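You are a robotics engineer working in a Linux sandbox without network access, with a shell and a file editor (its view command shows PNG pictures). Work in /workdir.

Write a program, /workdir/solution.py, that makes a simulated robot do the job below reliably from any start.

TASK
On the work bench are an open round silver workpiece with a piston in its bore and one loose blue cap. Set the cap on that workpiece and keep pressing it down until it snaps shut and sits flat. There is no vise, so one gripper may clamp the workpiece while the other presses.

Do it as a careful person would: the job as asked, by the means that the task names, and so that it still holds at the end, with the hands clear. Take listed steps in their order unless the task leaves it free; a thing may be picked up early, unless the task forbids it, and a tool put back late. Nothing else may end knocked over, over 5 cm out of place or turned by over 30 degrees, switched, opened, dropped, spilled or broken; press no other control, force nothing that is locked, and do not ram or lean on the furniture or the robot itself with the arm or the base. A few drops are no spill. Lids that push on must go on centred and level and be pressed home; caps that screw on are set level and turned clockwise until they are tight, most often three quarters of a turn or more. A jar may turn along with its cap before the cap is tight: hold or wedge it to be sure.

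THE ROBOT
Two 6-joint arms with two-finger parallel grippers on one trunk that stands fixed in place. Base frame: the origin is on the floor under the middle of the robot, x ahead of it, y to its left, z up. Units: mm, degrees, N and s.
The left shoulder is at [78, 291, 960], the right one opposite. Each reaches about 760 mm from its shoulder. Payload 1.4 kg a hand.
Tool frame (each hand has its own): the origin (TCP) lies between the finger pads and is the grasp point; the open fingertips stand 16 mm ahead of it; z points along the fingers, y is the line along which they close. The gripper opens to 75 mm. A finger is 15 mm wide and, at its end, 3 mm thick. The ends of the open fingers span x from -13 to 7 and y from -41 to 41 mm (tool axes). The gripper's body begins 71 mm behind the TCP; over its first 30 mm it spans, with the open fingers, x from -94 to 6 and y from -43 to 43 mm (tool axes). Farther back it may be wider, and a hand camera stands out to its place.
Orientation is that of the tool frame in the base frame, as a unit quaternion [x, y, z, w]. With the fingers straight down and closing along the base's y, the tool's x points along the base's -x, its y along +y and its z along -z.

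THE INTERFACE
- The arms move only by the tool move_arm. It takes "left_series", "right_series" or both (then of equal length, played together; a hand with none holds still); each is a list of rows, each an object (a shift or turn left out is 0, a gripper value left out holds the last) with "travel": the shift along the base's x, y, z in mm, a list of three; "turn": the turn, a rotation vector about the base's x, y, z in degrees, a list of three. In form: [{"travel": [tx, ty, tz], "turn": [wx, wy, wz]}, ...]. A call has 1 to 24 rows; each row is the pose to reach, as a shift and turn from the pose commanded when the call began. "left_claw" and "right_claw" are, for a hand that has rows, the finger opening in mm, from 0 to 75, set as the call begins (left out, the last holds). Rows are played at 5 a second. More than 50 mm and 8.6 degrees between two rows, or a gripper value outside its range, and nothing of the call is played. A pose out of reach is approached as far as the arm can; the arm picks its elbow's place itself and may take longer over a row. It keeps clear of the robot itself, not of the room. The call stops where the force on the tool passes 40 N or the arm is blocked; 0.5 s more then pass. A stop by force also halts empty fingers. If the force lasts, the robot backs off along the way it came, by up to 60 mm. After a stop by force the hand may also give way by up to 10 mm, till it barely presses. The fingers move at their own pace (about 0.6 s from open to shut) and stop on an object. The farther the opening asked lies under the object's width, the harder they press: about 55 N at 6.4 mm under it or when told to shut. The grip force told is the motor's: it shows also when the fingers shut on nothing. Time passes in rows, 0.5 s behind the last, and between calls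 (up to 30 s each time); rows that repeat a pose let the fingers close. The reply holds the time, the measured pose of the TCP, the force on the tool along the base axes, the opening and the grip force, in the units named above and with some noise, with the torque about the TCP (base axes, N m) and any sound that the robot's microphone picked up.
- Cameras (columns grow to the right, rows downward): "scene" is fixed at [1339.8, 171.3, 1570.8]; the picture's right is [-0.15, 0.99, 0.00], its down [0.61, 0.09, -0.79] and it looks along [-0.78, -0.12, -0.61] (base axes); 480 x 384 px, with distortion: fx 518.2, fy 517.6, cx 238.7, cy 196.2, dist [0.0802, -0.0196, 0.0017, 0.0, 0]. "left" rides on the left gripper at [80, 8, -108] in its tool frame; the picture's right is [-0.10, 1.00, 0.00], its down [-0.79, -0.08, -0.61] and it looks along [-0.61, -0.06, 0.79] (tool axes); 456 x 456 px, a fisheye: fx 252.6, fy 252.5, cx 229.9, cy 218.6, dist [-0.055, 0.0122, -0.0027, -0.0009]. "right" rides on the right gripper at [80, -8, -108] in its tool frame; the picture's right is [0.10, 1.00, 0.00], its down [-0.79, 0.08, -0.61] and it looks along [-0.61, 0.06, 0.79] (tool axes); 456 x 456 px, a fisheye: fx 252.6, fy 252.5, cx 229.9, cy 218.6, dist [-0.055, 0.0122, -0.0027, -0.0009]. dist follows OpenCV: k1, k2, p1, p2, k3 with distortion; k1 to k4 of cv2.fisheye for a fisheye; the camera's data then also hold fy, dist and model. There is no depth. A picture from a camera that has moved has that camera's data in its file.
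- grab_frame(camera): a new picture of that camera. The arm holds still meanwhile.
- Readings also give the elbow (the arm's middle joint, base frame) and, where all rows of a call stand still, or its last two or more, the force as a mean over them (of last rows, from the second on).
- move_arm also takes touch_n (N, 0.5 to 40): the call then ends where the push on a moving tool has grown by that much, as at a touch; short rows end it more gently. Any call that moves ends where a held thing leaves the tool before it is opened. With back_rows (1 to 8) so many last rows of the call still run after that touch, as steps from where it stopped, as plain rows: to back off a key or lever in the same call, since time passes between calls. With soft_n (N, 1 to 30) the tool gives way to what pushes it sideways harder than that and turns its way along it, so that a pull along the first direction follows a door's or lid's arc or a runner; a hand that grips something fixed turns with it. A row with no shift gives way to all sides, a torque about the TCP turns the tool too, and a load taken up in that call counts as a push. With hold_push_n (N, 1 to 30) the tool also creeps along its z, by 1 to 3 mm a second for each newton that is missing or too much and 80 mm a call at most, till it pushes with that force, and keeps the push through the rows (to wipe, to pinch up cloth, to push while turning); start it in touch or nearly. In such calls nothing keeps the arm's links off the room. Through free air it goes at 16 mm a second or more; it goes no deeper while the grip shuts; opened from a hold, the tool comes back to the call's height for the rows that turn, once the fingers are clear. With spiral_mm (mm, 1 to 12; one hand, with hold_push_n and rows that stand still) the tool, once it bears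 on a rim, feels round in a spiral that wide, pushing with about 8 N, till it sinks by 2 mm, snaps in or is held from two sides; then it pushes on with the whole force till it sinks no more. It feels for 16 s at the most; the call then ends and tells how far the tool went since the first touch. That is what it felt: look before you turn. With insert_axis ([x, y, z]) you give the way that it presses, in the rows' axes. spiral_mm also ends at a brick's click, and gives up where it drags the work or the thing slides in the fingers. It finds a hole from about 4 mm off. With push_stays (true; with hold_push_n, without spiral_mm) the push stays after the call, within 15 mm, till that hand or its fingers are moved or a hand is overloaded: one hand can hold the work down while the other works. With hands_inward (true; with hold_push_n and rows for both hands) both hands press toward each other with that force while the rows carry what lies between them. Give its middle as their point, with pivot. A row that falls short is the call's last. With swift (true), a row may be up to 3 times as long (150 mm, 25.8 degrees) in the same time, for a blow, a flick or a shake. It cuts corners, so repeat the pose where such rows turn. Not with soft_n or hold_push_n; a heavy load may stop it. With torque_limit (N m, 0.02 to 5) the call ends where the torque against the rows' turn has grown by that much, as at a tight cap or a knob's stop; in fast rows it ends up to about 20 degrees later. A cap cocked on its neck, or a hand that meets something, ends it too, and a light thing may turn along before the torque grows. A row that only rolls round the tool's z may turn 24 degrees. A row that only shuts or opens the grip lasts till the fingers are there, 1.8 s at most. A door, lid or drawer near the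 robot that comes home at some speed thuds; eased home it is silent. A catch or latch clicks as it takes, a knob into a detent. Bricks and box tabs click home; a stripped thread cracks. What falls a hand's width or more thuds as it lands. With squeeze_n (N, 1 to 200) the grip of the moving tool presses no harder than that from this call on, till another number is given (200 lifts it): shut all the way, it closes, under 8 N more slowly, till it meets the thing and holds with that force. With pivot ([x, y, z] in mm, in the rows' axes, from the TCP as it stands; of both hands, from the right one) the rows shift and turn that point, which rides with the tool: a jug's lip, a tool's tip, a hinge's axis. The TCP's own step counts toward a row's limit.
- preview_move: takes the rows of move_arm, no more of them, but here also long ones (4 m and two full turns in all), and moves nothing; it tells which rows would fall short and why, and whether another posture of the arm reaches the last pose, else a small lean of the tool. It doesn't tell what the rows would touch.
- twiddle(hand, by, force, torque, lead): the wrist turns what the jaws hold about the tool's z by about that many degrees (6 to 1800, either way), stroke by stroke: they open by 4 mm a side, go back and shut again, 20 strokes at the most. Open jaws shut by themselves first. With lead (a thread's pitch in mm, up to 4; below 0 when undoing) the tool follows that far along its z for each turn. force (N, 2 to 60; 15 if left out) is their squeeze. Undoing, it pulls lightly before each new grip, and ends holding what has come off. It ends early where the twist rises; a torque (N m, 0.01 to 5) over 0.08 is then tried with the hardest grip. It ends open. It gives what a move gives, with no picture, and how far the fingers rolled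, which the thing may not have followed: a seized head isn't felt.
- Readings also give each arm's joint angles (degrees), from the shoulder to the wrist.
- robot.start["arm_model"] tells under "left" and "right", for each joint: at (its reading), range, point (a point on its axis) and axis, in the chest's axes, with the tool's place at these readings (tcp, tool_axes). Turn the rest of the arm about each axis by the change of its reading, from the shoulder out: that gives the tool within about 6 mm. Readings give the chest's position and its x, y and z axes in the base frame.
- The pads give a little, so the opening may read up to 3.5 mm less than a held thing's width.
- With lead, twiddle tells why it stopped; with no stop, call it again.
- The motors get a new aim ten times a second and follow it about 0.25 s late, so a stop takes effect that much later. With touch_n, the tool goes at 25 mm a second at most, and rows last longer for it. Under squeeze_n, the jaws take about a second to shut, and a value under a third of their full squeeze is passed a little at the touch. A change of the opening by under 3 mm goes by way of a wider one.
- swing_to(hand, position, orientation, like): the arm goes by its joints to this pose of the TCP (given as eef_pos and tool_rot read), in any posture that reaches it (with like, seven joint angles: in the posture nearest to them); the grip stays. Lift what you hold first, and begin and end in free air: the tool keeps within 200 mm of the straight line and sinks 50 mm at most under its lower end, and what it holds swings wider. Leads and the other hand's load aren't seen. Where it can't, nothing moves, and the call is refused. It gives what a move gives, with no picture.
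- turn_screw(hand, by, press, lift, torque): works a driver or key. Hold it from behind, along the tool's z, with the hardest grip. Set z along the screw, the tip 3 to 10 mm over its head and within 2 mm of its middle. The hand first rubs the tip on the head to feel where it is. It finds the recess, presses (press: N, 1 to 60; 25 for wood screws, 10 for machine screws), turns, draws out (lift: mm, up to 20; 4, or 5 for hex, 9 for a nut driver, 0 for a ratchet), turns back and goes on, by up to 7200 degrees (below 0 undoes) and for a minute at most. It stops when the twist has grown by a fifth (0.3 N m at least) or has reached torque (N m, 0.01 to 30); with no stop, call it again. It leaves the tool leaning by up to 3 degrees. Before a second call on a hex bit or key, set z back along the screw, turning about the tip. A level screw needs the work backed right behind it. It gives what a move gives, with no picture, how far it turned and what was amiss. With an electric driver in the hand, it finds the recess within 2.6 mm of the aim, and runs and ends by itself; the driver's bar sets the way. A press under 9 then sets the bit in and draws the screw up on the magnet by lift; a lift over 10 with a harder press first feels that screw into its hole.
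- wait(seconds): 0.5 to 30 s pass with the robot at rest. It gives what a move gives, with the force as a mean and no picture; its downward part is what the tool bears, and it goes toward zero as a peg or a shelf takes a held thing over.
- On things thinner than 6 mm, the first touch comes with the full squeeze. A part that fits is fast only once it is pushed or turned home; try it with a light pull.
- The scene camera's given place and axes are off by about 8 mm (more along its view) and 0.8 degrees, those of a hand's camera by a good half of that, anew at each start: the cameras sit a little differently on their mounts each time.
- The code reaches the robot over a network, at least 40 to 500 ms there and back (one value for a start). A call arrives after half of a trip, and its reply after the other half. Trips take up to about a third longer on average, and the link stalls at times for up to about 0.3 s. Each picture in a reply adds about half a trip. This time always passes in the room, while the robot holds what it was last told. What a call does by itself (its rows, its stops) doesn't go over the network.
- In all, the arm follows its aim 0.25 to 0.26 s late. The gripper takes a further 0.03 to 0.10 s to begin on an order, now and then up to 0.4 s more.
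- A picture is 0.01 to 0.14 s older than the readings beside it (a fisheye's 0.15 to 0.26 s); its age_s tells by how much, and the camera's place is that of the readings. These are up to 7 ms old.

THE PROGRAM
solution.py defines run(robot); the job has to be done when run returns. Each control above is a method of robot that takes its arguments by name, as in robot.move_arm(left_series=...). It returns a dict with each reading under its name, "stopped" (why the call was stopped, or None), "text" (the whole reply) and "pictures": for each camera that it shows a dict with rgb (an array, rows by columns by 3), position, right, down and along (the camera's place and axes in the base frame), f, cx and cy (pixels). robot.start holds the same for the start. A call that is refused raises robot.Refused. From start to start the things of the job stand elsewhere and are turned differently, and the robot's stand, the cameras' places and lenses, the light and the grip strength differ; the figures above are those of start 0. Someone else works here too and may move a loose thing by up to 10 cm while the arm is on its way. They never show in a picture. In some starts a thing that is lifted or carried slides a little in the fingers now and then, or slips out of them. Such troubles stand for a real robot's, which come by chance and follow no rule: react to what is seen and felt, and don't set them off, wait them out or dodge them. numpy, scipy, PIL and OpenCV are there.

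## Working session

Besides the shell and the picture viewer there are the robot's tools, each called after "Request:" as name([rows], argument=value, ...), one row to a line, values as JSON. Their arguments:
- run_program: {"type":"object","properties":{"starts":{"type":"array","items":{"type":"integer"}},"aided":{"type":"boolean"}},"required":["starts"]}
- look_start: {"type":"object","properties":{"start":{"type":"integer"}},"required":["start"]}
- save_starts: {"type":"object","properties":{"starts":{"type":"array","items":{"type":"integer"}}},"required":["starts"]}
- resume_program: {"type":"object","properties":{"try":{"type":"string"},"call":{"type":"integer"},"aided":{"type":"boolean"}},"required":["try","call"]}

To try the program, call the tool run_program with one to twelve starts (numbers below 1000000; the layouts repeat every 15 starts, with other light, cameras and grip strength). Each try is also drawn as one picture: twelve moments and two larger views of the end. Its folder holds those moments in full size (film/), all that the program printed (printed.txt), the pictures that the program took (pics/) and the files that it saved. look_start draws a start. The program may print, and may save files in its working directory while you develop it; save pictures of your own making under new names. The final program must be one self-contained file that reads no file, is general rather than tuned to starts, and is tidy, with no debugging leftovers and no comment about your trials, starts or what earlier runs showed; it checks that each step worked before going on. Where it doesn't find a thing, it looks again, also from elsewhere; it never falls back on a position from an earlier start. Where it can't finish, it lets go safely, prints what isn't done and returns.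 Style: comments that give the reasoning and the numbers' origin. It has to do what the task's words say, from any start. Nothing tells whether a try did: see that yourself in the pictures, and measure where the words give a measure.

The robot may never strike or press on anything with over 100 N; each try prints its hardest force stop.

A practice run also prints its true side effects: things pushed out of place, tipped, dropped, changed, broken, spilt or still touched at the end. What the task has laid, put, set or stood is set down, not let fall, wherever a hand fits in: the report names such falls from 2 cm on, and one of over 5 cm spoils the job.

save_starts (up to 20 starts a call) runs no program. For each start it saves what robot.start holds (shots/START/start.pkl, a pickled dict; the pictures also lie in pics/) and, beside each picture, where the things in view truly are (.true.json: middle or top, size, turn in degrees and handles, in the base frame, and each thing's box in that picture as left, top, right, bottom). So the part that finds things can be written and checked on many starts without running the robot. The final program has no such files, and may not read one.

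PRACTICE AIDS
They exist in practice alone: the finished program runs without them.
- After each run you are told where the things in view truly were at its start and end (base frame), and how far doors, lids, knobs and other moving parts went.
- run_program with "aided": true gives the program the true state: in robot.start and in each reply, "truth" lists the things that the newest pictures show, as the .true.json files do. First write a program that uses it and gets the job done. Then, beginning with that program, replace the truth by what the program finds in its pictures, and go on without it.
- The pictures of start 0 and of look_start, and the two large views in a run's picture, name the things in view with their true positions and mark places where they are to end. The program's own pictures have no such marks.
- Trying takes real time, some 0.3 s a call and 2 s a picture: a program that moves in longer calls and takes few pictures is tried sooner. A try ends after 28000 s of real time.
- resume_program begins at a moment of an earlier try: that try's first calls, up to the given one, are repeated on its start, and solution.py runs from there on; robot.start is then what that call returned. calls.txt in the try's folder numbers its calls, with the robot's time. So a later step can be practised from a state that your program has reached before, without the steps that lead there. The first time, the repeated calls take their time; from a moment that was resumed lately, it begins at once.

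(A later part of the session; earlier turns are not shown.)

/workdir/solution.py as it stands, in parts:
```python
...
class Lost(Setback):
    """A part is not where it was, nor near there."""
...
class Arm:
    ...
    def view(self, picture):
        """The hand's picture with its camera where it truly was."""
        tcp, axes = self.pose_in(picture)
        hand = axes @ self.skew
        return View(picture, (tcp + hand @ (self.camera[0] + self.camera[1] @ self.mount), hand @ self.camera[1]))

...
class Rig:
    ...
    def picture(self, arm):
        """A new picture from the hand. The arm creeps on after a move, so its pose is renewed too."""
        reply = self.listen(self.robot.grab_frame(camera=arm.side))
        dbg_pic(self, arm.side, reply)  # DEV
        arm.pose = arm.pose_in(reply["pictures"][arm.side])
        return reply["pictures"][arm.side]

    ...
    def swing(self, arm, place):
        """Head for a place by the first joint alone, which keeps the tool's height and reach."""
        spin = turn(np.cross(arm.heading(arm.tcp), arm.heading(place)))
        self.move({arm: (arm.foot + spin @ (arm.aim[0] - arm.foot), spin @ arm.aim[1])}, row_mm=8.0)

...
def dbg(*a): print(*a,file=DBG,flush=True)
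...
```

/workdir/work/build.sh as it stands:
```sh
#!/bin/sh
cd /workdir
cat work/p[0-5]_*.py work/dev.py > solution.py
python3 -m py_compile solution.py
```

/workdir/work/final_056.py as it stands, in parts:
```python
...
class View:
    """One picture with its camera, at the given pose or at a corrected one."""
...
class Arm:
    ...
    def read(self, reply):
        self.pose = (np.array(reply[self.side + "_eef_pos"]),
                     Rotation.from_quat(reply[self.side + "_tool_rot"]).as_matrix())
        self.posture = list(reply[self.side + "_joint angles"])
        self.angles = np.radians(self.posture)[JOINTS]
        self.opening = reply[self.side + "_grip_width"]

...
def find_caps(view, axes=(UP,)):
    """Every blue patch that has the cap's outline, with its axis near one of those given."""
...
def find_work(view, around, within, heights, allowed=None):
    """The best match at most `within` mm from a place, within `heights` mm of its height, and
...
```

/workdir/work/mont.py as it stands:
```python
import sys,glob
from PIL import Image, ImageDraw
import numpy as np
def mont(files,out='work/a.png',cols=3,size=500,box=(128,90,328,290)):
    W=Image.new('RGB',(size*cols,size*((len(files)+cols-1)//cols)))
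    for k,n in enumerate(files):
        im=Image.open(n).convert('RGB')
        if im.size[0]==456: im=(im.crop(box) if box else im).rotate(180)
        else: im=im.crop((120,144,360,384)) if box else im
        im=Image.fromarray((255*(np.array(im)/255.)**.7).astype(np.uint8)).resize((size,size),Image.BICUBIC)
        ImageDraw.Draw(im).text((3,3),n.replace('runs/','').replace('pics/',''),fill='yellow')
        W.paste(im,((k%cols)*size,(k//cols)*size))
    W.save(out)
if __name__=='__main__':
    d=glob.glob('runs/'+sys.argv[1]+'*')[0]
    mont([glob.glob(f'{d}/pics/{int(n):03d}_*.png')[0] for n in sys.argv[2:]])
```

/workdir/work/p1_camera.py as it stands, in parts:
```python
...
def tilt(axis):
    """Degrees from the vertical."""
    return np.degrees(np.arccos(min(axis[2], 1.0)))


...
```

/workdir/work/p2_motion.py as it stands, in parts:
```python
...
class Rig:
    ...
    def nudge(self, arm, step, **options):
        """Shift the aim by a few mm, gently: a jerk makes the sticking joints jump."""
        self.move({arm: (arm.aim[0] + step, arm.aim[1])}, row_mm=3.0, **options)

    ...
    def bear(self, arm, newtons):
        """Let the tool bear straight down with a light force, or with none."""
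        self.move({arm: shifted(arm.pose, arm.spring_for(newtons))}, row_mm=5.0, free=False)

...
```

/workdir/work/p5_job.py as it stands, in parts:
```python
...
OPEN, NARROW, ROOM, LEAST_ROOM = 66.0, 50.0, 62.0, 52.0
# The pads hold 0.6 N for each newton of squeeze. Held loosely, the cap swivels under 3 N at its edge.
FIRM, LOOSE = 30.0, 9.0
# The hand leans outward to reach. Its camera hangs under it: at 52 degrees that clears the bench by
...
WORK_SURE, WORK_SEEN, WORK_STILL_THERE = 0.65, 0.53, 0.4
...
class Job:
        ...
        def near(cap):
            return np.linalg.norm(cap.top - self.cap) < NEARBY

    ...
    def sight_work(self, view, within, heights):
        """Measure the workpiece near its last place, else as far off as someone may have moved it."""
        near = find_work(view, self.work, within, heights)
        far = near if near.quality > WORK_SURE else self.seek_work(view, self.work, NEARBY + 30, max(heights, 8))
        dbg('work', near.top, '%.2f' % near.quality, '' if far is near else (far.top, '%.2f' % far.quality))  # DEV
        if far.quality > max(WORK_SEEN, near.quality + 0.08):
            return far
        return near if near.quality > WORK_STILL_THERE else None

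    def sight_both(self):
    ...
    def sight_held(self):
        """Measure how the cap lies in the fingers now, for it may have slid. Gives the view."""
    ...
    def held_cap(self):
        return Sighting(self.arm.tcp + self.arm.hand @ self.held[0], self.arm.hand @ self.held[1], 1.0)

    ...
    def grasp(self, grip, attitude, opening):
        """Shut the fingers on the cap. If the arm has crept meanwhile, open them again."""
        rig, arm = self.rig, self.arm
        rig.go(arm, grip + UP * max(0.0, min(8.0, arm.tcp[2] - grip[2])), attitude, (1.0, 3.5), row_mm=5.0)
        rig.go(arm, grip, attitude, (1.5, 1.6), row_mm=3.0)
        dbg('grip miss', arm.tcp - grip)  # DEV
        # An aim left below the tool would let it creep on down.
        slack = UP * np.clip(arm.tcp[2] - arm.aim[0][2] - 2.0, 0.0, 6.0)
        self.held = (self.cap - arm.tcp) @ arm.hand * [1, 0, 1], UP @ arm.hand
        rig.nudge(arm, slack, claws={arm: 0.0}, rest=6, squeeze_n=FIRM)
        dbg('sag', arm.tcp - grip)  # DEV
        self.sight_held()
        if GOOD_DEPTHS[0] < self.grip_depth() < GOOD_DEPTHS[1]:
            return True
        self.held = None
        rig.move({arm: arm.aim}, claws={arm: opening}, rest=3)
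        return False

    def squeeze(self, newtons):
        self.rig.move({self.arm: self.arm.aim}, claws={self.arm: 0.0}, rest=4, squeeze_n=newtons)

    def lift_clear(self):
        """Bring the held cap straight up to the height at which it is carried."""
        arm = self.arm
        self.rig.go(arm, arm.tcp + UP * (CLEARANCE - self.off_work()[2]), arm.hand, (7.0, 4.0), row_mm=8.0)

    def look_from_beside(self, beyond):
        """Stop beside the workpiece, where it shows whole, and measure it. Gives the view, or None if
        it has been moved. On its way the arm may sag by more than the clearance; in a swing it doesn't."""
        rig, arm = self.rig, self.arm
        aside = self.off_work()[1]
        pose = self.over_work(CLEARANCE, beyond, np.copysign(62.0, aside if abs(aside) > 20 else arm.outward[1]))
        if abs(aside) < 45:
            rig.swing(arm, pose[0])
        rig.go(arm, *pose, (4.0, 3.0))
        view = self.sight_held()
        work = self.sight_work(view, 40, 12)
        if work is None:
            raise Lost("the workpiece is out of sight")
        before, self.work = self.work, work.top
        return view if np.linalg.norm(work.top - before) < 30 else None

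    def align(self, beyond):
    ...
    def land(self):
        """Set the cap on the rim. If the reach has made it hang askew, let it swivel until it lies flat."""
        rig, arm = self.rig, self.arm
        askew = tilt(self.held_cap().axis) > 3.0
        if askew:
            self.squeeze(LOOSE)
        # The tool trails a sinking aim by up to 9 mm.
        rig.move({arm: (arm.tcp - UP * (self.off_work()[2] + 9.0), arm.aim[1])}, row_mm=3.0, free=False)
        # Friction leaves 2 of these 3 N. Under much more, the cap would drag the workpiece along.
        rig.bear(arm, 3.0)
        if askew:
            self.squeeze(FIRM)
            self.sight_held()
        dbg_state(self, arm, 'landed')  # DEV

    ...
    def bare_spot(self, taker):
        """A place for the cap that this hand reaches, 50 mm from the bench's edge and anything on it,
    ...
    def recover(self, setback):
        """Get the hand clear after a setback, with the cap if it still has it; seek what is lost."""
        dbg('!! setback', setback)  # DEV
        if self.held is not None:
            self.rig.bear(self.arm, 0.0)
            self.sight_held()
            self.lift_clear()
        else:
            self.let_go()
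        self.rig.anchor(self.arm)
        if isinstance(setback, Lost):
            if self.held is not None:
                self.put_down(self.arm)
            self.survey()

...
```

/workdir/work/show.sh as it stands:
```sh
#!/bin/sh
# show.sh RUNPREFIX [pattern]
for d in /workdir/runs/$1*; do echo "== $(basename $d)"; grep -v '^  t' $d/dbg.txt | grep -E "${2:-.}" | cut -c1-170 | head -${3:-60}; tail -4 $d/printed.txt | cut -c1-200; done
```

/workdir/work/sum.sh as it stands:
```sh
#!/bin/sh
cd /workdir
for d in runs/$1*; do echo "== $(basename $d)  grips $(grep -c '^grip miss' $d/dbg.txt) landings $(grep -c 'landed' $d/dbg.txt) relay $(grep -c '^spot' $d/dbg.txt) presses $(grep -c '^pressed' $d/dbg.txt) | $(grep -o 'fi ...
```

```bash
cd /workdir && cat > work/t70.py <<'EOF'
import json, sys, glob, numpy as np
from PIL import Image
src=open('work/final_056.py').read(); exec(src)
np.set_printoptions(precision=1,suppress=True)
def load(f):
    p=json.load(open(f[:-4]+'.json')); p['rgb']=np.array(Image.open(f).convert('RGB')); return p
for f in sorted(glob.glob('runs/056_start210/pics/*.png'))[3:13]:
    v=View(load(f)); caps=find_caps(v)
    w=find_work(v,np.array([656.,100,805]),80,20)
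    print(f[-14:],v.eye,[(c.top,round(c.quality,2)) for c in caps],w.top,round(w.quality,2))
EOF
python work/t70.py; python - <<'EOF'
import sys; sys.path.insert(0,'/workdir/work')
import os; os.chdir('/workdir')
from mont import mont
mont(['runs/056_start210/pics/%s.png'%n for n in ('002_right','003_left','007_right','011_right','015_right','055_left')],box=None,size=456)
EOF
```

```text
/002_right.png [ 422.  -186.  1039.9] [(array([499.3, -14.6, 905. ]), np.float64(0.74)), (array([723.8, -26.6, 781.1]), np.float64(1.0)), (array([ 563.1, -212.4,  976.3]), np.float64(0.51)), (array([1075. , -474.4,  812. ]), np.float64(1.0)), (array([1078.5, -417.8,  808.5]), np.float64(1.0))] [661.8 104.3 796.8] 0.62
s/003_left.png [ 420.7  186.2 1039.1] [(array([716.9, -47.4, 791.5]), np.float64(0.95)), (array([ 852.3, -140.9,  856.7]), np.float64(0.53))] [650.5  90.9 805.2] 0.68
/007_right.png [ 476.8 -136.   948.7] [(array([548.9,  35.5, 822.7]), np.float64(0.63)), (array([718.2, -26.6, 789.9]), np.float64(1.0)), (array([1060.8, -460.7,  819. ]), np.float64(0.81)), (array([1082.6, -414.6,  812.4]), np.float64(1.0)), (array([553.6,   2.6, 933.7]), np.float64(0.53))] [660.8 106.8 801.8] 0.58
/011_right.png [569.5 -95.5 840.7] [(array([715.3, -27.4, 796.1]), np.float64(1.0)), (array([ 750.8, -173.1,  822.8]), np.float64(0.66)), (array([1238. , -456. ,  773.2]), np.float64(0.88)), (array([607.9, -17.8, 848.4]), np.float64(0.51))] [660.2 106.3 807.8] 0.57
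/015_right.png [588.  -87.6 820.5] [(array([716.3, -26.9, 797. ]), np.float64(1.0)), (array([635.2,   1.2, 830.5]), np.float64(0.5)), (array([1484.4,  171.1,  878.8]), np.float64(0.57))] [661.4 109.2 809.1] 0.54
/024_right.png [587.6 -86.5 798.5] [(array([716.6, -26.3, 798.4]), np.float64(0.84)), (array([684. ,  62.2, 810.1]), np.float64(0.7))] [707.9 110.7 793.4] 0.5
s/055_left.png [471.9 139.2 968.5] [(array([640.6,  46.2, 795.5]), np.float64(0.93)), (array([779.7, -98.2, 868.1]), np.float64(0.7))] [667.6  90.7 791.8] 0.74
s/059_left.png [521.5 111.6 875.7] [(array([641.9,  47.3, 796.6]), np.float64(0.92)), (array([ 756.1, -137.8,  837. ]), np.float64(0.52)), (array([1081.1, -304.6,  785.1]), np.float64(0.87))] [656.6  93.9 805.1] 0.81
s/064_left.png [535.4 155.7 896.2] [(array([642. ,  49. , 800.8]), np.float64(0.89)), (array([706.6, -28. , 863.5]), np.float64(0.63)), (array([ 858.6, -205.8,  862.6]), np.float64(0.8))] [655.6  95.  809.3] 0.82
s/069_left.png [539.7 156.9 865.8] [(array([643.4,  50.4, 800.7]), np.float64(0.83)), (array([715.8, -34.2, 845. ]), np.float64(0.73)), (array([ 878.8, -224. ,  848.9]), np.float64(0.74))] [656.9  97.  809.7] 0.79
```

View /workdir/work/a.png

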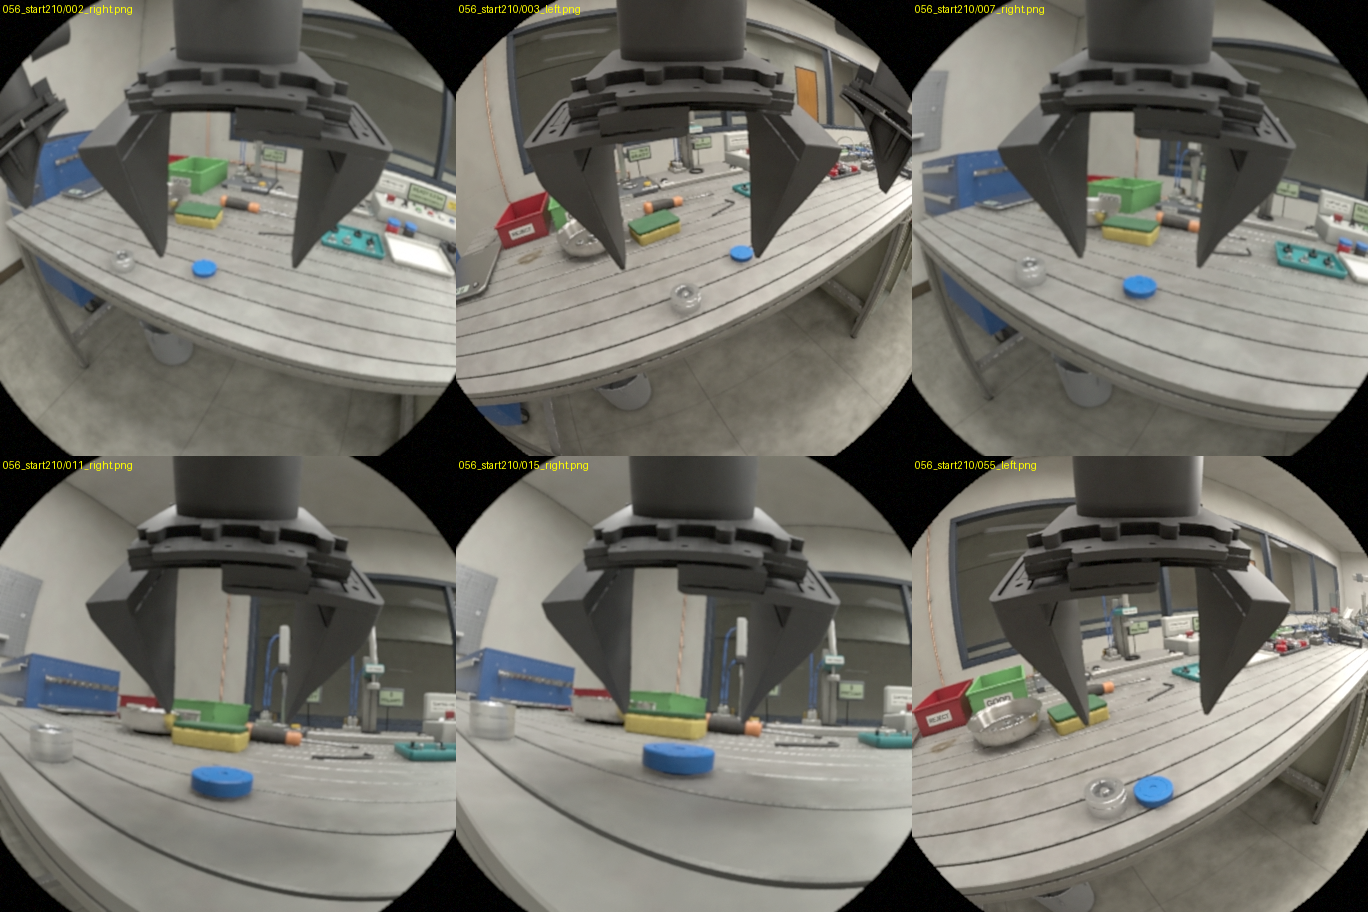

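```bash
cd /workdir && cp work/p5_job.py work/p5_056.txt && python - <<'EOF'
p='work/p5_job.py'; s=open(p).read()
def rep(a,b):
    global s
    assert s.count(a)==1,(s.count(a),a)
    s=s.replace(a,b)
rep('''# The pads hold 0.6 N for each newton of squeeze. Held loosely, the cap swivels under 3 N at its edge.
''','''# The pads hold 0.6 N for each newton of squeeze. The light cap is carried loosely: it then swivels flat
# under 3 N at its edge, and if it slips out, the pads have little spring in them to flick it away.
''')
rep('''rig.nudge(arm, slack, claws={arm: 0.0}, rest=6, squeeze_n=FIRM)''','''rig.nudge(arm, slack, claws={arm: 0.0}, rest=6, squeeze_n=LOOSE)''')
rep('''        """Set the cap on the rim. If the reach has made it hang askew, let it swivel until it lies flat."""
        rig, arm = self.rig, self.arm
        askew = tilt(self.held_cap().axis) > 3.0
        if askew:
            self.squeeze(LOOSE)
''','''        """Set the cap on the rim, where it swivels flat if the reach has made it hang askew. Then grip it firmly."""
        rig, arm = self.rig, self.arm
''')
rep('''        if askew:
            self.squeeze(FIRM)
            self.sight_held()
''','''        self.squeeze(FIRM)
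        self.sight_held()
''')
rep('''            self.rig.bear(self.arm, 0.0)
            self.sight_held()
''','''            self.rig.bear(self.arm, 0.0)
            self.squeeze(LOOSE)
            self.sight_held()
''')
open(p,'w').write(s)
EOF
grep -n "def put_down" -A16 work/p5_job.py; grep -n "sight_work" work/p5_job.py
```

```text
455:    def put_down(self, taker):
456-        """Set the cap on the bench, for that hand to take it up again."""
457-        rig, arm = self.rig, self.arm
458-        spot = self.bare_spot(taker)
459-        dbg('spot', spot)  # DEV
460-        self.lift_clear()
461-        rig.swing(arm, spot)
462-        top = spot + UP * CAP_HEIGHT
463-        least = arm.lean_for(top, self.held[0], 4.0)
464-        rig.go(arm, *self.holding_pose(top + UP * 32.0, least, BENCH_LEAN), (6.0, 9.0))
465-        rig.lower(arm, self.holding_pose(top - UP * 8.0, least, BENCH_LEAN)[0])
466-        self.let_go()
467-
468-    def park(self, arm):
469-        if np.linalg.norm(arm.tcp - arm.home[0]) > 40:
470-            self.rig.move({arm: arm.home}, claws={arm: 75.0})
471-
120:    def sight_work(self, view, within, heights):
158:            work = self.sight_work(view, 60, 5 if close and not self.tipped else 20)
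291:            work = self.sight_work(arm.view(rig.picture(arm)), 30, 6)
337:        work = self.sight_work(view, 40, 12)
```

```bash
cd /workdir && python - <<'EOF'
p='work/p5_job.py'; s=open(p).read()
def rep(a,b):
    global s
    assert s.count(a)==1,(s.count(a),a)
    s=s.replace(a,b)
rep('''        """Measure the workpiece near its last place, else as far off as someone may have moved it."""
''','''        """Measure the workpiece near its last place, else as far off as someone may have moved it.
        False if it doesn't show."""
''')
rep('''        if far.quality > max(WORK_SEEN, near.quality + 0.08):
            return far
        return near if near.quality > WORK_STILL_THERE else None
''','''        work = far if far.quality > max(WORK_SEEN, near.quality + 0.08) else near
        if work.quality > WORK_STILL_THERE:
            self.work = work.top
        return work.quality > WORK_STILL_THERE
''')
rep('''            work = self.sight_work(view, 60, 5 if close and not self.tipped else 20)
            self.work = work.top if work else self.work
''','''            self.sight_work(view, 60, 5 if close and not self.tipped else 20)
''')
rep('''            work = self.sight_work(arm.view(rig.picture(arm)), 30, 6)
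            self.work = work.top if work else self.work
''','''            self.sight_work(arm.view(rig.picture(arm)), 30, 6)
''')
rep('''        view = self.sight_held()
        work = self.sight_work(view, 40, 12)
        if work is None:
            raise Lost("the workpiece is out of sight")
        before, self.work = self.work, work.top
        return view if np.linalg.norm(work.top - before) < 30 else None
''','''        view, before = self.sight_held(), self.work
        if not self.sight_work(view, 40, 12):
            raise Lost("the workpiece is out of sight")
        return view if np.linalg.norm(self.work - before) < 30 else None
''')
rep('''        spot = self.bare_spot(taker)
        dbg('spot', spot)  # DEV
        self.lift_clear()
        rig.swing(arm, spot)
''','''        self.lift_clear()
        spot = self.bare_spot(taker)
        dbg('spot', spot)  # DEV
        if taker is not arm:
            # So far the workpiece was seen from afar and may be 25 mm off; from near the spot it shows better.
            rig.swing(arm, spot)
            self.sight_work(self.sight_held(), 40, 12)
            spot = self.bare_spot(taker)
            dbg('respot', spot)  # DEV
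        rig.swing(arm, spot)
''')
open(p,'w').write(s)
EOF
sh work/build.sh; python -c "import ast;ast.parse(open('solution.py').read())"; grep -c CARRY solution.py
```

```text
0
```

Request:
run_program(starts=[210,211,221,60,55,123,124,214,13,14,216,220], aided=true)

```text
start 210: the program ran to its end; ended at 216 s after 129 calls; force stops 0; side effects: none; picture: runs/061_start210/film.png
truly, at the start (base frame, mm): capped workpiece middle [656.0, 100.0, 797.0], turned -90.0 degrees; fitted piston middle [656.0, 100.0, 800.0], turned -170.0 degrees
truly, at the end (base frame, mm): capped workpiece middle [656.0, 100.0, 797.0], turned -90.0 degrees; cap middle [656.0, 100.0, 813.0], turned -77.0 degrees
truly, parts that move: kitchen scale tare button slides from 0 (shut) to 2 (open) mm: -0 at the start, -0 to -0 on the way, -0 at the end
Done: the cap has snapped shut and sits flat.

start 211: the program ran to its end; ended at 289 s after 153 calls; force stops 0; side effects: none; picture: runs/061_start211/film.png
truly, at the start (base frame, mm): capped workpiece middle [700.0, 78.0, 797.0], turned -90.0 degrees
truly, at the end (base frame, mm): capped workpiece middle [699.0, 78.0, 797.0], turned -88.0 degrees; cap middle [699.0, 78.0, 813.0], turned -74.0 degrees
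Done: the cap has snapped shut and sits flat.

start 221: the program ran to its end; ended at 303 s after 150 calls; force stops 0; side effects: none; picture: runs/061_start221/film.png
truly, at the start (base frame, mm): capped workpiece middle [700.0, 92.0, 797.0], turned -90.0 degrees; fitted piston middle [700.0, 92.0, 800.0], turned -170.0 degrees
truly, at the end (base frame, mm): capped workpiece middle [700.0, 93.0, 797.0], turned -89.0 degrees; cap middle [700.0, 93.0, 813.0], turned -86.0 degrees
Done: the cap has snapped shut and sits flat.

start 60: the program ran to its end; ended at 168 s after 79 calls; force stops 0; side effects: none; picture: runs/061_start60/film.png
truly, at the start (base frame, mm): capped workpiece middle [656.0, 100.0, 797.0], turned -90.0 degrees
truly, at the end (base frame, mm): capped workpiece middle [660.0, 104.0, 797.0], turned -91.0 degrees
truly, parts that move: kitchen scale tare button slides from 0 (shut) to 2 (open) mm: -0 at the start, -0 to -0 on the way, -0 at the end
Done: the cap has snapped shut and sits flat.

start 55: the program ran to its end; ended at 293 s after 155 calls; force stops 0; side effects: none; picture: runs/061_start55/film.png
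truly, at the start (base frame, mm): capped workpiece middle [723.0, 0.0, 797.0], turned -90.0 degrees; cap middle [710.0, -130.0, 791.0], turned -90.0 degrees
truly, at the end (base frame, mm): capped workpiece middle [721.0, 0.0, 797.0], turned -89.0 degrees
Done: the cap has snapped shut and sits flat.

start 123: the program ran to its end; ended at 279 s after 141 calls; force stops 0; side effects: capped silver/cap tipped; picture: runs/061_start123/film.png
truly, at the start (base frame, mm): capped workpiece middle [573.0, 50.0, 797.0], turned -90.0 degrees; fitted piston middle [573.0, 50.0, 800.0], turned -170.0 degrees; cap middle [610.0, -80.0, 791.0], turned -90.0 degrees
truly, at the end (base frame, mm): capped workpiece middle [574.0, 51.0, 797.0], turned -90.0 degrees; fitted piston middle [574.0, 51.0, 800.0], turned -170.0 degrees; cap middle [589.0, -19.0, 791.0], turned 138.0 degrees
truly, parts that move: kitchen scale tare button slides from 0 (shut) to 2 (open) mm: -0 at the start, -0 to -0 on the way, -0 at the end
Not done: the cap lies upside down.

start 124: the program ran to its end; ended at 277 s after 160 calls; force stops 0; side effects: none; picture: runs/061_start124/film.png
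truly, at the start (base frame, mm): capped workpiece middle [556.0, 50.0, 797.0], turned -90.0 degrees; cap middle [610.0, -80.0, 791.0], turned -90.0 degrees; fitted piston middle [556.0, 50.0, 800.0], turned -170.0 degrees
truly, at the end (base frame, mm): capped workpiece middle [582.0, 76.0, 797.0], turned -83.0 degrees; cap middle [582.0, 76.0, 813.0], turned -94.0 degrees
truly, parts that move: kitchen scale tare button slides from 0 (shut) to 2 (open) mm: -0 at the start, -0 to -0 on the way, -0 at the end
Done: the cap has snapped shut and sits flat.

start 214: the program ran to its end; ended at 123 s after 70 calls; force stops 0; side effects: none; picture: runs/061_start214/film.png
truly, at the start (base frame, mm): capped workpiece middle [556.0, 50.0, 797.0], turned -90.0 degrees; fitted piston middle [556.0, 50.0, 800.0], turned -170.0 degrees; cap middle [610.0, -80.0, 791.0], turned -90.0 degrees
truly, at the end (base frame, mm): capped workpiece middle [557.0, 52.0, 797.0], turned -93.0 degrees; cap middle [557.0, 52.0, 813.0], turned -77.0 degrees; fitted piston middle [557.0, 52.0, 800.0], turned -173.0 degrees
truly, parts that move: kitchen scale tare button slides from 0 (shut) to 2 (open) mm: -0 at the start, -0 to -0 on the way, -0 at the end
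Done: the cap has snapped shut and sits flat.

start 13: the program ran to its end; ended at 209 s after 108 calls; force stops 0; side effects: none; picture: runs/061_start13/film.png
truly, at the start (base frame, mm): capped workpiece middle [683.0, 50.0, 797.0], turned -90.0 degrees; cap middle [660.0, -80.0, 791.0], turned -90.0 degrees; fitted piston middle [683.0, 50.0, 800.0], turned -170.0 degrees
truly, at the end (base frame, mm): capped workpiece middle [682.0, 50.0, 797.0], turned -90.0 degrees; cap middle [682.0, 50.0, 813.0], turned -76.0 degrees
Done: the cap has snapped shut and sits flat.

start 14: the program ran to its end; ended at 135 s after 74 calls; force stops 0; side effects: none; picture: runs/061_start14/film.png
truly, at the start (base frame, mm): capped workpiece middle [683.0, 50.0, 797.0], turned -90.0 degrees; cap middle [660.0, -80.0, 791.0], turned -90.0 degrees; fitted piston middle [683.0, 50.0, 800.0], turned -170.0 degrees
truly, at the end (base frame, mm): capped workpiece middle [682.0, 50.0, 797.0], turned -90.0 degrees; cap middle [682.0, 50.0, 813.0], turned -80.0 degrees; fitted piston middle [682.0, 50.0, 800.0], turned -169.0 degrees
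truly, parts that move: left press button slides from 0 (shut) to 4 (open) mm: -0 at the start, -0 to -0 on the way, -0 at the end; kitchen scale tare button slides from 0 (shut) to 2 (open) mm: -0 at the start, -0 to -0 on the way, -0 at the end; measure button slides from 0 (shut) to 4 (open) mm: -0 at the start, -0 to -0 on the way, -0 at the end
Done: the cap has snapped shut and sits flat.

start 216: the program ran to its end; ended at 119 s after 67 calls; force stops 0; side effects: none; picture: runs/061_start216/film.png
truly, at the start (base frame, mm): capped workpiece middle [566.0, 50.0, 797.0], turned -90.0 degrees; fitted piston middle [566.0, 50.0, 800.0], turned -170.0 degrees; cap middle [610.0, -80.0, 791.0], turned -90.0 degrees
truly, at the end (base frame, mm): capped workpiece middle [564.0, 49.0, 797.0], turned -90.0 degrees; cap middle [564.0, 49.0, 813.0], turned -77.0 degrees; fitted piston middle [564.0, 49.0, 800.0], turned -169.0 degrees
truly, parts that move: kitchen scale tare button slides from 0 (shut) to 2 (open) mm: -0 at the start, -0 to -0 on the way, -0 at the end
Done: the cap has snapped shut and sits flat.

start 220: the program ran to its end; ended at 213 s after 119 calls; force stops 0; side effects: none; picture: runs/061_start220/film.png
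truly, at the start (base frame, mm): capped workpiece middle [723.0, 0.0, 797.0], turned -90.0 degrees
truly, at the end (base frame, mm): capped workpiece middle [721.0, 0.0, 797.0], turned -89.0 degrees
Done: the cap has snapped shut and sits flat.
```

```bash
cd /workdir; sh work/sum.sh 061; sh work/show.sh 061_start123 . 100; sh work/show.sh 061_start124 '!!|shove|cap |landed|drawn|pressed|spot' 60
```

```text
== 061_start123  grips 4 landings 0 relay 2 presses 0 | 
!! stopped in row 11 (right hand): the held thing left the tool; the commanded pose is now the measured one ['stopped in row 11 (right hand): the held
!! setback stopped in row 11 (right hand): the held thing left the tool; the commanded pose is now the measured one
[pic 11] !! setback the cap is not in the fingers
!! stopped in row 6 (right hand): the held thing left the tool; the commanded pose is now the measured one ['stopped in row 6 (right hand): the held t
!! setback stopped in row 6 (right hand): the held thing left the tool; the commanded pose is now the measured one
[pic 17] !! setback the cap is not in the fingers
!! stopped in row 10 (right hand): the held thing left the tool; the commanded pose is now the measured one ['stopped in row 10 (right hand): the held
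!! setback stopped in row 10 (right hand): the held thing left the tool; the commanded pose is now the measured one
[pic 23] !! setback the cap is not in the fingers
== 061_start124  grips 4 landings 1 relay 0 presses 1 |  [1.3 0.1] 1.00 gap -0.1 2.33 TRUE [ 0.  0. -3.] tilt 0 W [582.  76.]
!! stopped in row 9 (right hand): the held thing left the tool; the commanded pose is now the measured one ['stopped in row 9 (right hand): the held t
!! setback stopped in row 9 (right hand): the held thing left the tool; the commanded pose is now the measured one
[pic 9] !! setback the cap is not in the fingers
shove from [ 4.1 -2.4 -7.8] way [ 0.5  0.9 -0. ]
shove to [20.3 30.8 -7.9]
== 061_start13  grips 4 landings 1 relay 1 presses 1 |  [ 1.2 -0.1] 1.00 gap 0.3 2.24 TRUE [ 0.  0. -3.] tilt 0 W [682.  50.]
[pic 7] !! setback the cap is not in the fingers
!! stopped in row 24 (right hand): the held thing left the tool; the commanded pose is now the measured one ['stopped in row 24 (right hand): the held
!! setback stopped in row 24 (right hand): the held thing left the tool; the commanded pose is now the measured one
[pic 12] !! setback the cap is not in the fingers
== 061_start14  grips 3 landings 1 relay 0 presses 1 |  [1.  0.3] 1.00 gap -0.2 2.79 TRUE [ 0.  0. -3.] tilt 0 W [682.  50.]
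== 061_start210  grips 6 landings 1 relay 1 presses 1 |  [1.2 0.3] 1.00 gap 0.3 1.89 TRUE [ 0.  0. -3.] tilt 0 W [656. 100.]
== 061_start211  grips 5 landings 1 relay 1 presses 1 |  [ 1.7 -0.1] 1.00 gap 0.2 1.83 TRUE [ 0.  0. -3.] tilt 0 W [699.  78.]
!! stopped in row 1 (right hand): the held thing left the tool; the commanded pose is now the measured one ['stopped in row 1 (right hand): the held t
!! setback stopped in row 1 (right hand): the held thing left the tool; the commanded pose is now the measured one
[pic 9] !! setback the cap is not in the fingers
== 061_start214  grips 2 landings 1 relay 0 presses 1 |  [0.4 1.4] 1.00 gap 0.0 2.09 TRUE [ 0.  0. -3.] tilt 0 W [557.  52.]
== 061_start216  grips 2 landings 1 relay 0 presses 1 |  [1.6 1.6] 1.00 gap 0.2 2.19 TRUE [ 0.  0. -3.] tilt 0 W [564.  49.]
== 061_start220  grips 4 landings 1 relay 0 presses 1 |  [0.1 0.2] 1.00 gap 0.0 3.16 TRUE [ 0.  0. -3.] tilt 0 W [721.   0.]
!! stopped in row 3 (right hand): the held thing left the tool; the commanded pose is now the measured one ['stopped in row 3 (right hand): the held t
!! setback stopped in row 3 (right hand): the held thing left the tool; the commanded pose is now the measured one
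[pic 9] !! setback the cap is not in the fingers
== 061_start221  grips 6 landings 1 relay 1 presses 1 |  [ 1.4 -0.7] 1.00 gap 0.2 3.00 TRUE [ 0.  0. -3.] tilt 0 W [700.  93.]
!! stopped in row 7 (left hand): the held thing left the tool; the commanded pose is now the measured one ['stopped in row 7 (left hand): the held thi
!! setback stopped in row 7 (left hand): the held thing left the tool; the commanded pose is now the measured one
[pic 12] !! setback the cap is not in the fingers
== 061_start55  grips 10 landings 1 relay 1 presses 1 |  [-1.6 -0. ] 0.87 gap 0.0 2.19 TRUE [ 0.  0. -3.] tilt 0 W [721.   0.]
!! setback the fingers get no good hold of the cap
== 061_start60  grips 2 landings 1 relay 0 presses 1 |  [0.9 0.2] 1.00 gap -0.1 2.88 TRUE [ 0.  0. -3.] tilt 0 W [660. 104.]
== 061_start123
[pic 0] mount right [5.1 1.3 2.3] 0.92
[pic 1] mount left [-2.  -2.3 10.9] 1.00
survey [615.5 -78.3 790.5] [(array([575. ,  53.3, 801. ]), 0.73), (array([574.5,  49.2, 800.7]), 0.72)]
[pic 2] cap [615.1 -76.5 793.5] [ 0.9 -0.8] 1.00 skew [0. 0. 0.] TRUE [ -14.2 -134.4  -25. ] tilt 0 W [573.  50.]
work [574.9  56.5 804. ] 0.62 (array([574.9,  56.5, 804. ]), '0.62')
lean least 27.5 wanted 40.0 to place 40.0
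[pic 3] cap [613.6 -77.6 795.5] [0.1 0.4] 1.00 skew [0. 0. 0.] TRUE [ -14.1 -134.4  -25. ] tilt 0 W [573.  50.]
work [573.   52.1 809. ] 0.72 
lean least 27.5 wanted 40.0 to place 40.0
[pic 4] cap [613.1 -77.  796.2] [0.3 0.2] 1.00 skew [-0.2 -0.2  0.2] TRUE [ -14.3 -134.4  -25. ] tilt 0 W [573.  50.]
work [572.7  52.1 809.8] 0.69 
lean least 28.0 wanted 40.0 to place 40.0
grip miss [-0.7  0.2 -1.5]
sag [-1.2 -0.1 -1.7]
[pic 5] held [-0.1 -0.8 11.6] [-0.9 -0.7] 0.94 depth 7.2
[pic 6] held [ 2.4  0.  17.4] [-2.3 -1. ] 0.95 depth 1.0
work [578.9  59.3 806.3] 0.64 (array([578.9,  59.3, 806.3]), '0.64')
spot [581.3 -20.9 781.3]
[pic 7] cap [582.3 -19.4 795.1] [ 0.1 -0.9] 1.00 skew [-0.3 -0.6  0.3] TRUE [-31.  -66.2 -25. ] tilt 0 W [573.  50.]
work [580.7  56.8 804. ] 0.71 
lean least 27.0 wanted 42.0 to place 42.0
[pic 8] cap [580.4 -19.  795.9] [-0.3 -0.6] 1.00 skew [-0.3 -0.6  0.3] TRUE [-31.2 -66.1 -25. ] tilt 0 W [573.  50.]
work [573.7  52.1 808.9] 0.69 
lean least 26.0 wanted 40.0 to place 40.0
[pic 9] cap [580.8 -20.  795.9] [-0.2  0. ] 0.99 skew [-0.  -0.1 -0. ] TRUE [-31.  -66.2 -25. ] tilt 0 W [573.  50.]
work [576.1  54.5 809. ] 0.60 (array([576. ,  54.4, 809. ]), '0.60')
lean least 26.0 wanted 40.0 to place 40.0
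grip miss [-0.  -0.2  0.9]
sag [-2.5 -0.5 -0.1]
[pic 10] held [-0.5 -0.2 12.7] [-0.5 -0.1] 0.94 depth 6.7
!! stopped in row 11 (right hand): the held thing left the tool; the commanded pose is now the measured one ['stopped in row 11 (right hand): the held thing left the tool
!! setback stopped in row 11 (right hand): the held thing left the tool; the commanded pose is now the measured one
[pic 11] !! setback the cap is not in the fingers
[pic 12] cap [564.    7.7 794.4] [0.5 0.1] 0.98 skew [-0.1  0.   0.1] TRUE [-34.2 -33.  -25. ] tilt 0 W [573.  50.]
work [578.7  56.5 800.4] 0.74 
lean least 25.5 wanted 40.5 to place 40.5
[pic 13] cap [564.2   7.7 795.9] [-0.  -0.2] 1.00 skew [-0.1  0.   0.1] TRUE [-34.2 -33.  -25. ] tilt 0 W [573.  50.]
work [573.3  52.6 808.9] 0.66 
lean least 25.5 wanted 40.0 to place 40.0
[pic 14] cap [564.5   7.5 796.2] [0.2 0.1] 1.00 skew [ 0.   0.1 -0. ] TRUE [-34.2 -33.  -25. ] tilt 0 W [573.  50.]
work [577.1  56.4 807.4] 0.43 (array([577. ,  56.4, 807.4]), '0.43')
lean least 26.0 wanted 40.5 to place 40.5
grip miss [-0.   0.2 -0.9]
sag [-1.2 -0.3 -0.9]
[pic 15] held [-0.1 -0.2 11.9] [-0.2 -0.3] 0.99 depth 7.0
[pic 16] held [ 3.8 -0.  19.6] [-1.1  1.6] 0.96 depth -1.4
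work [581.3  56.  806.6] 0.64 (array([581.3,  56. , 806.6]), '0.64')
spot [604.6 -40.5 781.6]
!! stopped in row 6 (right hand): the held thing left the tool; the commanded pose is now the measured one ['stopped in row 6 (right hand): the held thing left the tool; 
!! setback stopped in row 6 (right hand): the held thing left the tool; the commanded pose is now the measured one
[pic 17] !! setback the cap is not in the fingers
[pic 18] cap [601.8 -22.3 795.8] [-1.6  1.8] 1.00 skew [ 0. -0. -0.] TRUE [-12.4 -79.  -25. ] tilt 0 W [574.  51.]
work [578.8  57.8 799.6] 0.73 
lean least 29.5 wanted 40.5 to place 40.5
[pic 19] cap [602.  -21.7 796. ] [0.  0.4] 1.00 skew [ 0. -0. -0.] TRUE [-12.5 -79.  -25. ] tilt 0 W [574.  51.]
work [579.1  60.  806.2] 0.65 (array([579.3,  60.4, 806. ]), '0.65')
lean least 30.0 wanted 41.5 to place 41.5
[pic 20] cap [602.5 -21.  796.2] [-0.1 -0.2] 1.00 skew [-0.3 -0.2  0.2] TRUE [-12.5 -79.  -25. ] tilt 0 W [574.  51.]
work [577.7  58.3 808.3] 0.65 (array([575.8,  55.4, 809.3]), '0.65')
lean least 30.0 wanted 41.0 to place 41.0
grip miss [-0.9 -0.5 -0.3]
sag [-1.6 -1.5 -1.2]
[pic 21] held [-1.  -0.  11.9] [-0.1 -0.5] 0.98 depth 7.6
[pic 22] held [-1.   0.1 11.1] [ 0.2 -1.2] 0.82 depth 8.3
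work [580.8  61.  805.8] 0.74 
!! stopped in row 10 (right hand): the held thing left the tool; the commanded pose is now the measured one ['stopped in row 10 (right hand): the held thing left the tool
!! setback stopped in row 10 (right hand): the held thing left the tool; the commanded pose is now the measured one
[pic 23] !! setback the cap is not in the fingers
[pic 24] cap [596.2 -22.5 782.3] [ 2.2 -1.8] 0.95 skew [0. 0. 0.] TRUE [ 48.9 -52.2 -25. ] tilt 180 W [574.  51.]
work [576.9  51.5 799.7] 0.80 
lean least 33.0 wanted 40.0 to place 40.0
[pic 25] cap [591.9 -20.8 791.1] [2.4 0.6] 0.93 skew [0. 0. 0.] TRUE [ 49.  -52.2 -25. ] tilt 180 W [574.  51.]
Not done: the cap lies upside down.
== 061_start124
[pic 2] cap [612.2 -84.  785.5] [2.1 2.1] 1.00 skew [0. 0. 0.] TRUE [   3.  -140.7  -25. ] tilt 0 W [556.  50.]
[pic 3] cap [615.6 -84.6 788.4] [1.4 3.1] 1.00 skew [0. 0. 0.] TRUE [   3.4 -140.7  -25. ] tilt 0 W [556.  50.]
[pic 4] cap [616.9 -81.9 789.5] [ 0.4 -0.1] 1.00 skew [-1.8 -2.4  1.6] TRUE [   2.9 -140.7  -25. ] tilt 0 W [556.  50.]
[pic 6] cap [617.1 -82.  790.2] [-0.8 -0.7] 1.00 skew [-1.6 -2.8  1.4] TRUE [   2.  -140.4  -25. ] tilt 0 W [556.  50.]
!! stopped in row 9 (right hand): the held thing left the tool; the commanded pose is now the measured one ['stopped in row 9 (right hand): the held thing left the tool; 
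!! setback stopped in row 9 (right hand): the held thing left the tool; the commanded pose is now the measured one
[pic 9] !! setback the cap is not in the fingers
[pic 10] cap [559.6   7.5 786.9] [  6.  -35.5] 1.00 skew [0. 0. 0.] TRUE [ 19.8 -27.8 -15. ] tilt 43 W [556.  50.]
[pic 11] cap [563.1  11.8 795.5] [  7.1 -37.1] 0.87 skew [0. 0. 0.] TRUE [ 19.5 -28.  -15. ] tilt 43 W [556.  50.]
shove from [ 4.1 -2.4 -7.8] way [ 0.5  0.9 -0. ]
shove to [20.3 30.8 -7.9]
[pic 14] cap [559.9  12.8 786.6] [3.6 1.3] 0.94 skew [0. 0. 0.] TRUE [ 26.2 -65.7 -25. ] tilt 0 W [573.  81.]
[pic 15] cap [564.6  12.9 788. ] [3.3 1.6] 0.97 skew [0. 0. 0.] TRUE [ 25.9 -65.8 -25. ] tilt 0 W [573.  81.]
[pic 16] cap [568.   15.2 789.4] [ 0.  -0.1] 0.95 skew [-2.3 -2.1  2. ] TRUE [ 25.5 -65.9 -25. ] tilt 0 W [573.  81.]
[pic 18] cap [568.8  14.  790.1] [-0.6  0.1] 0.93 skew [-2.3 -2.1  2. ] TRUE [ 25.2 -67.3 -25. ] tilt 0 W [573.  81.]
[pic 25] landed [-8.5 -0.6  3.1] Fz 1.6 TRUE [-4.1 -0.6  0. ] tilt 6 W [573.  81.]
[pic 26] drawn [ 4.6 -0.2  2.3] Fz 3.7 TRUE [ 0.  0. -2.] tilt 5 W [581.  77.]
!!  ['heard: snap']
pressed 13 True gap -0.1 tilt 1.2 [ 7.7 -0.4 -3.4] Fz 2.7 TRUE [ 0.9  0.4 -3. ] tilt 0 W [580.  77.]
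Done: the cap has snapped shut and sits flat.
```

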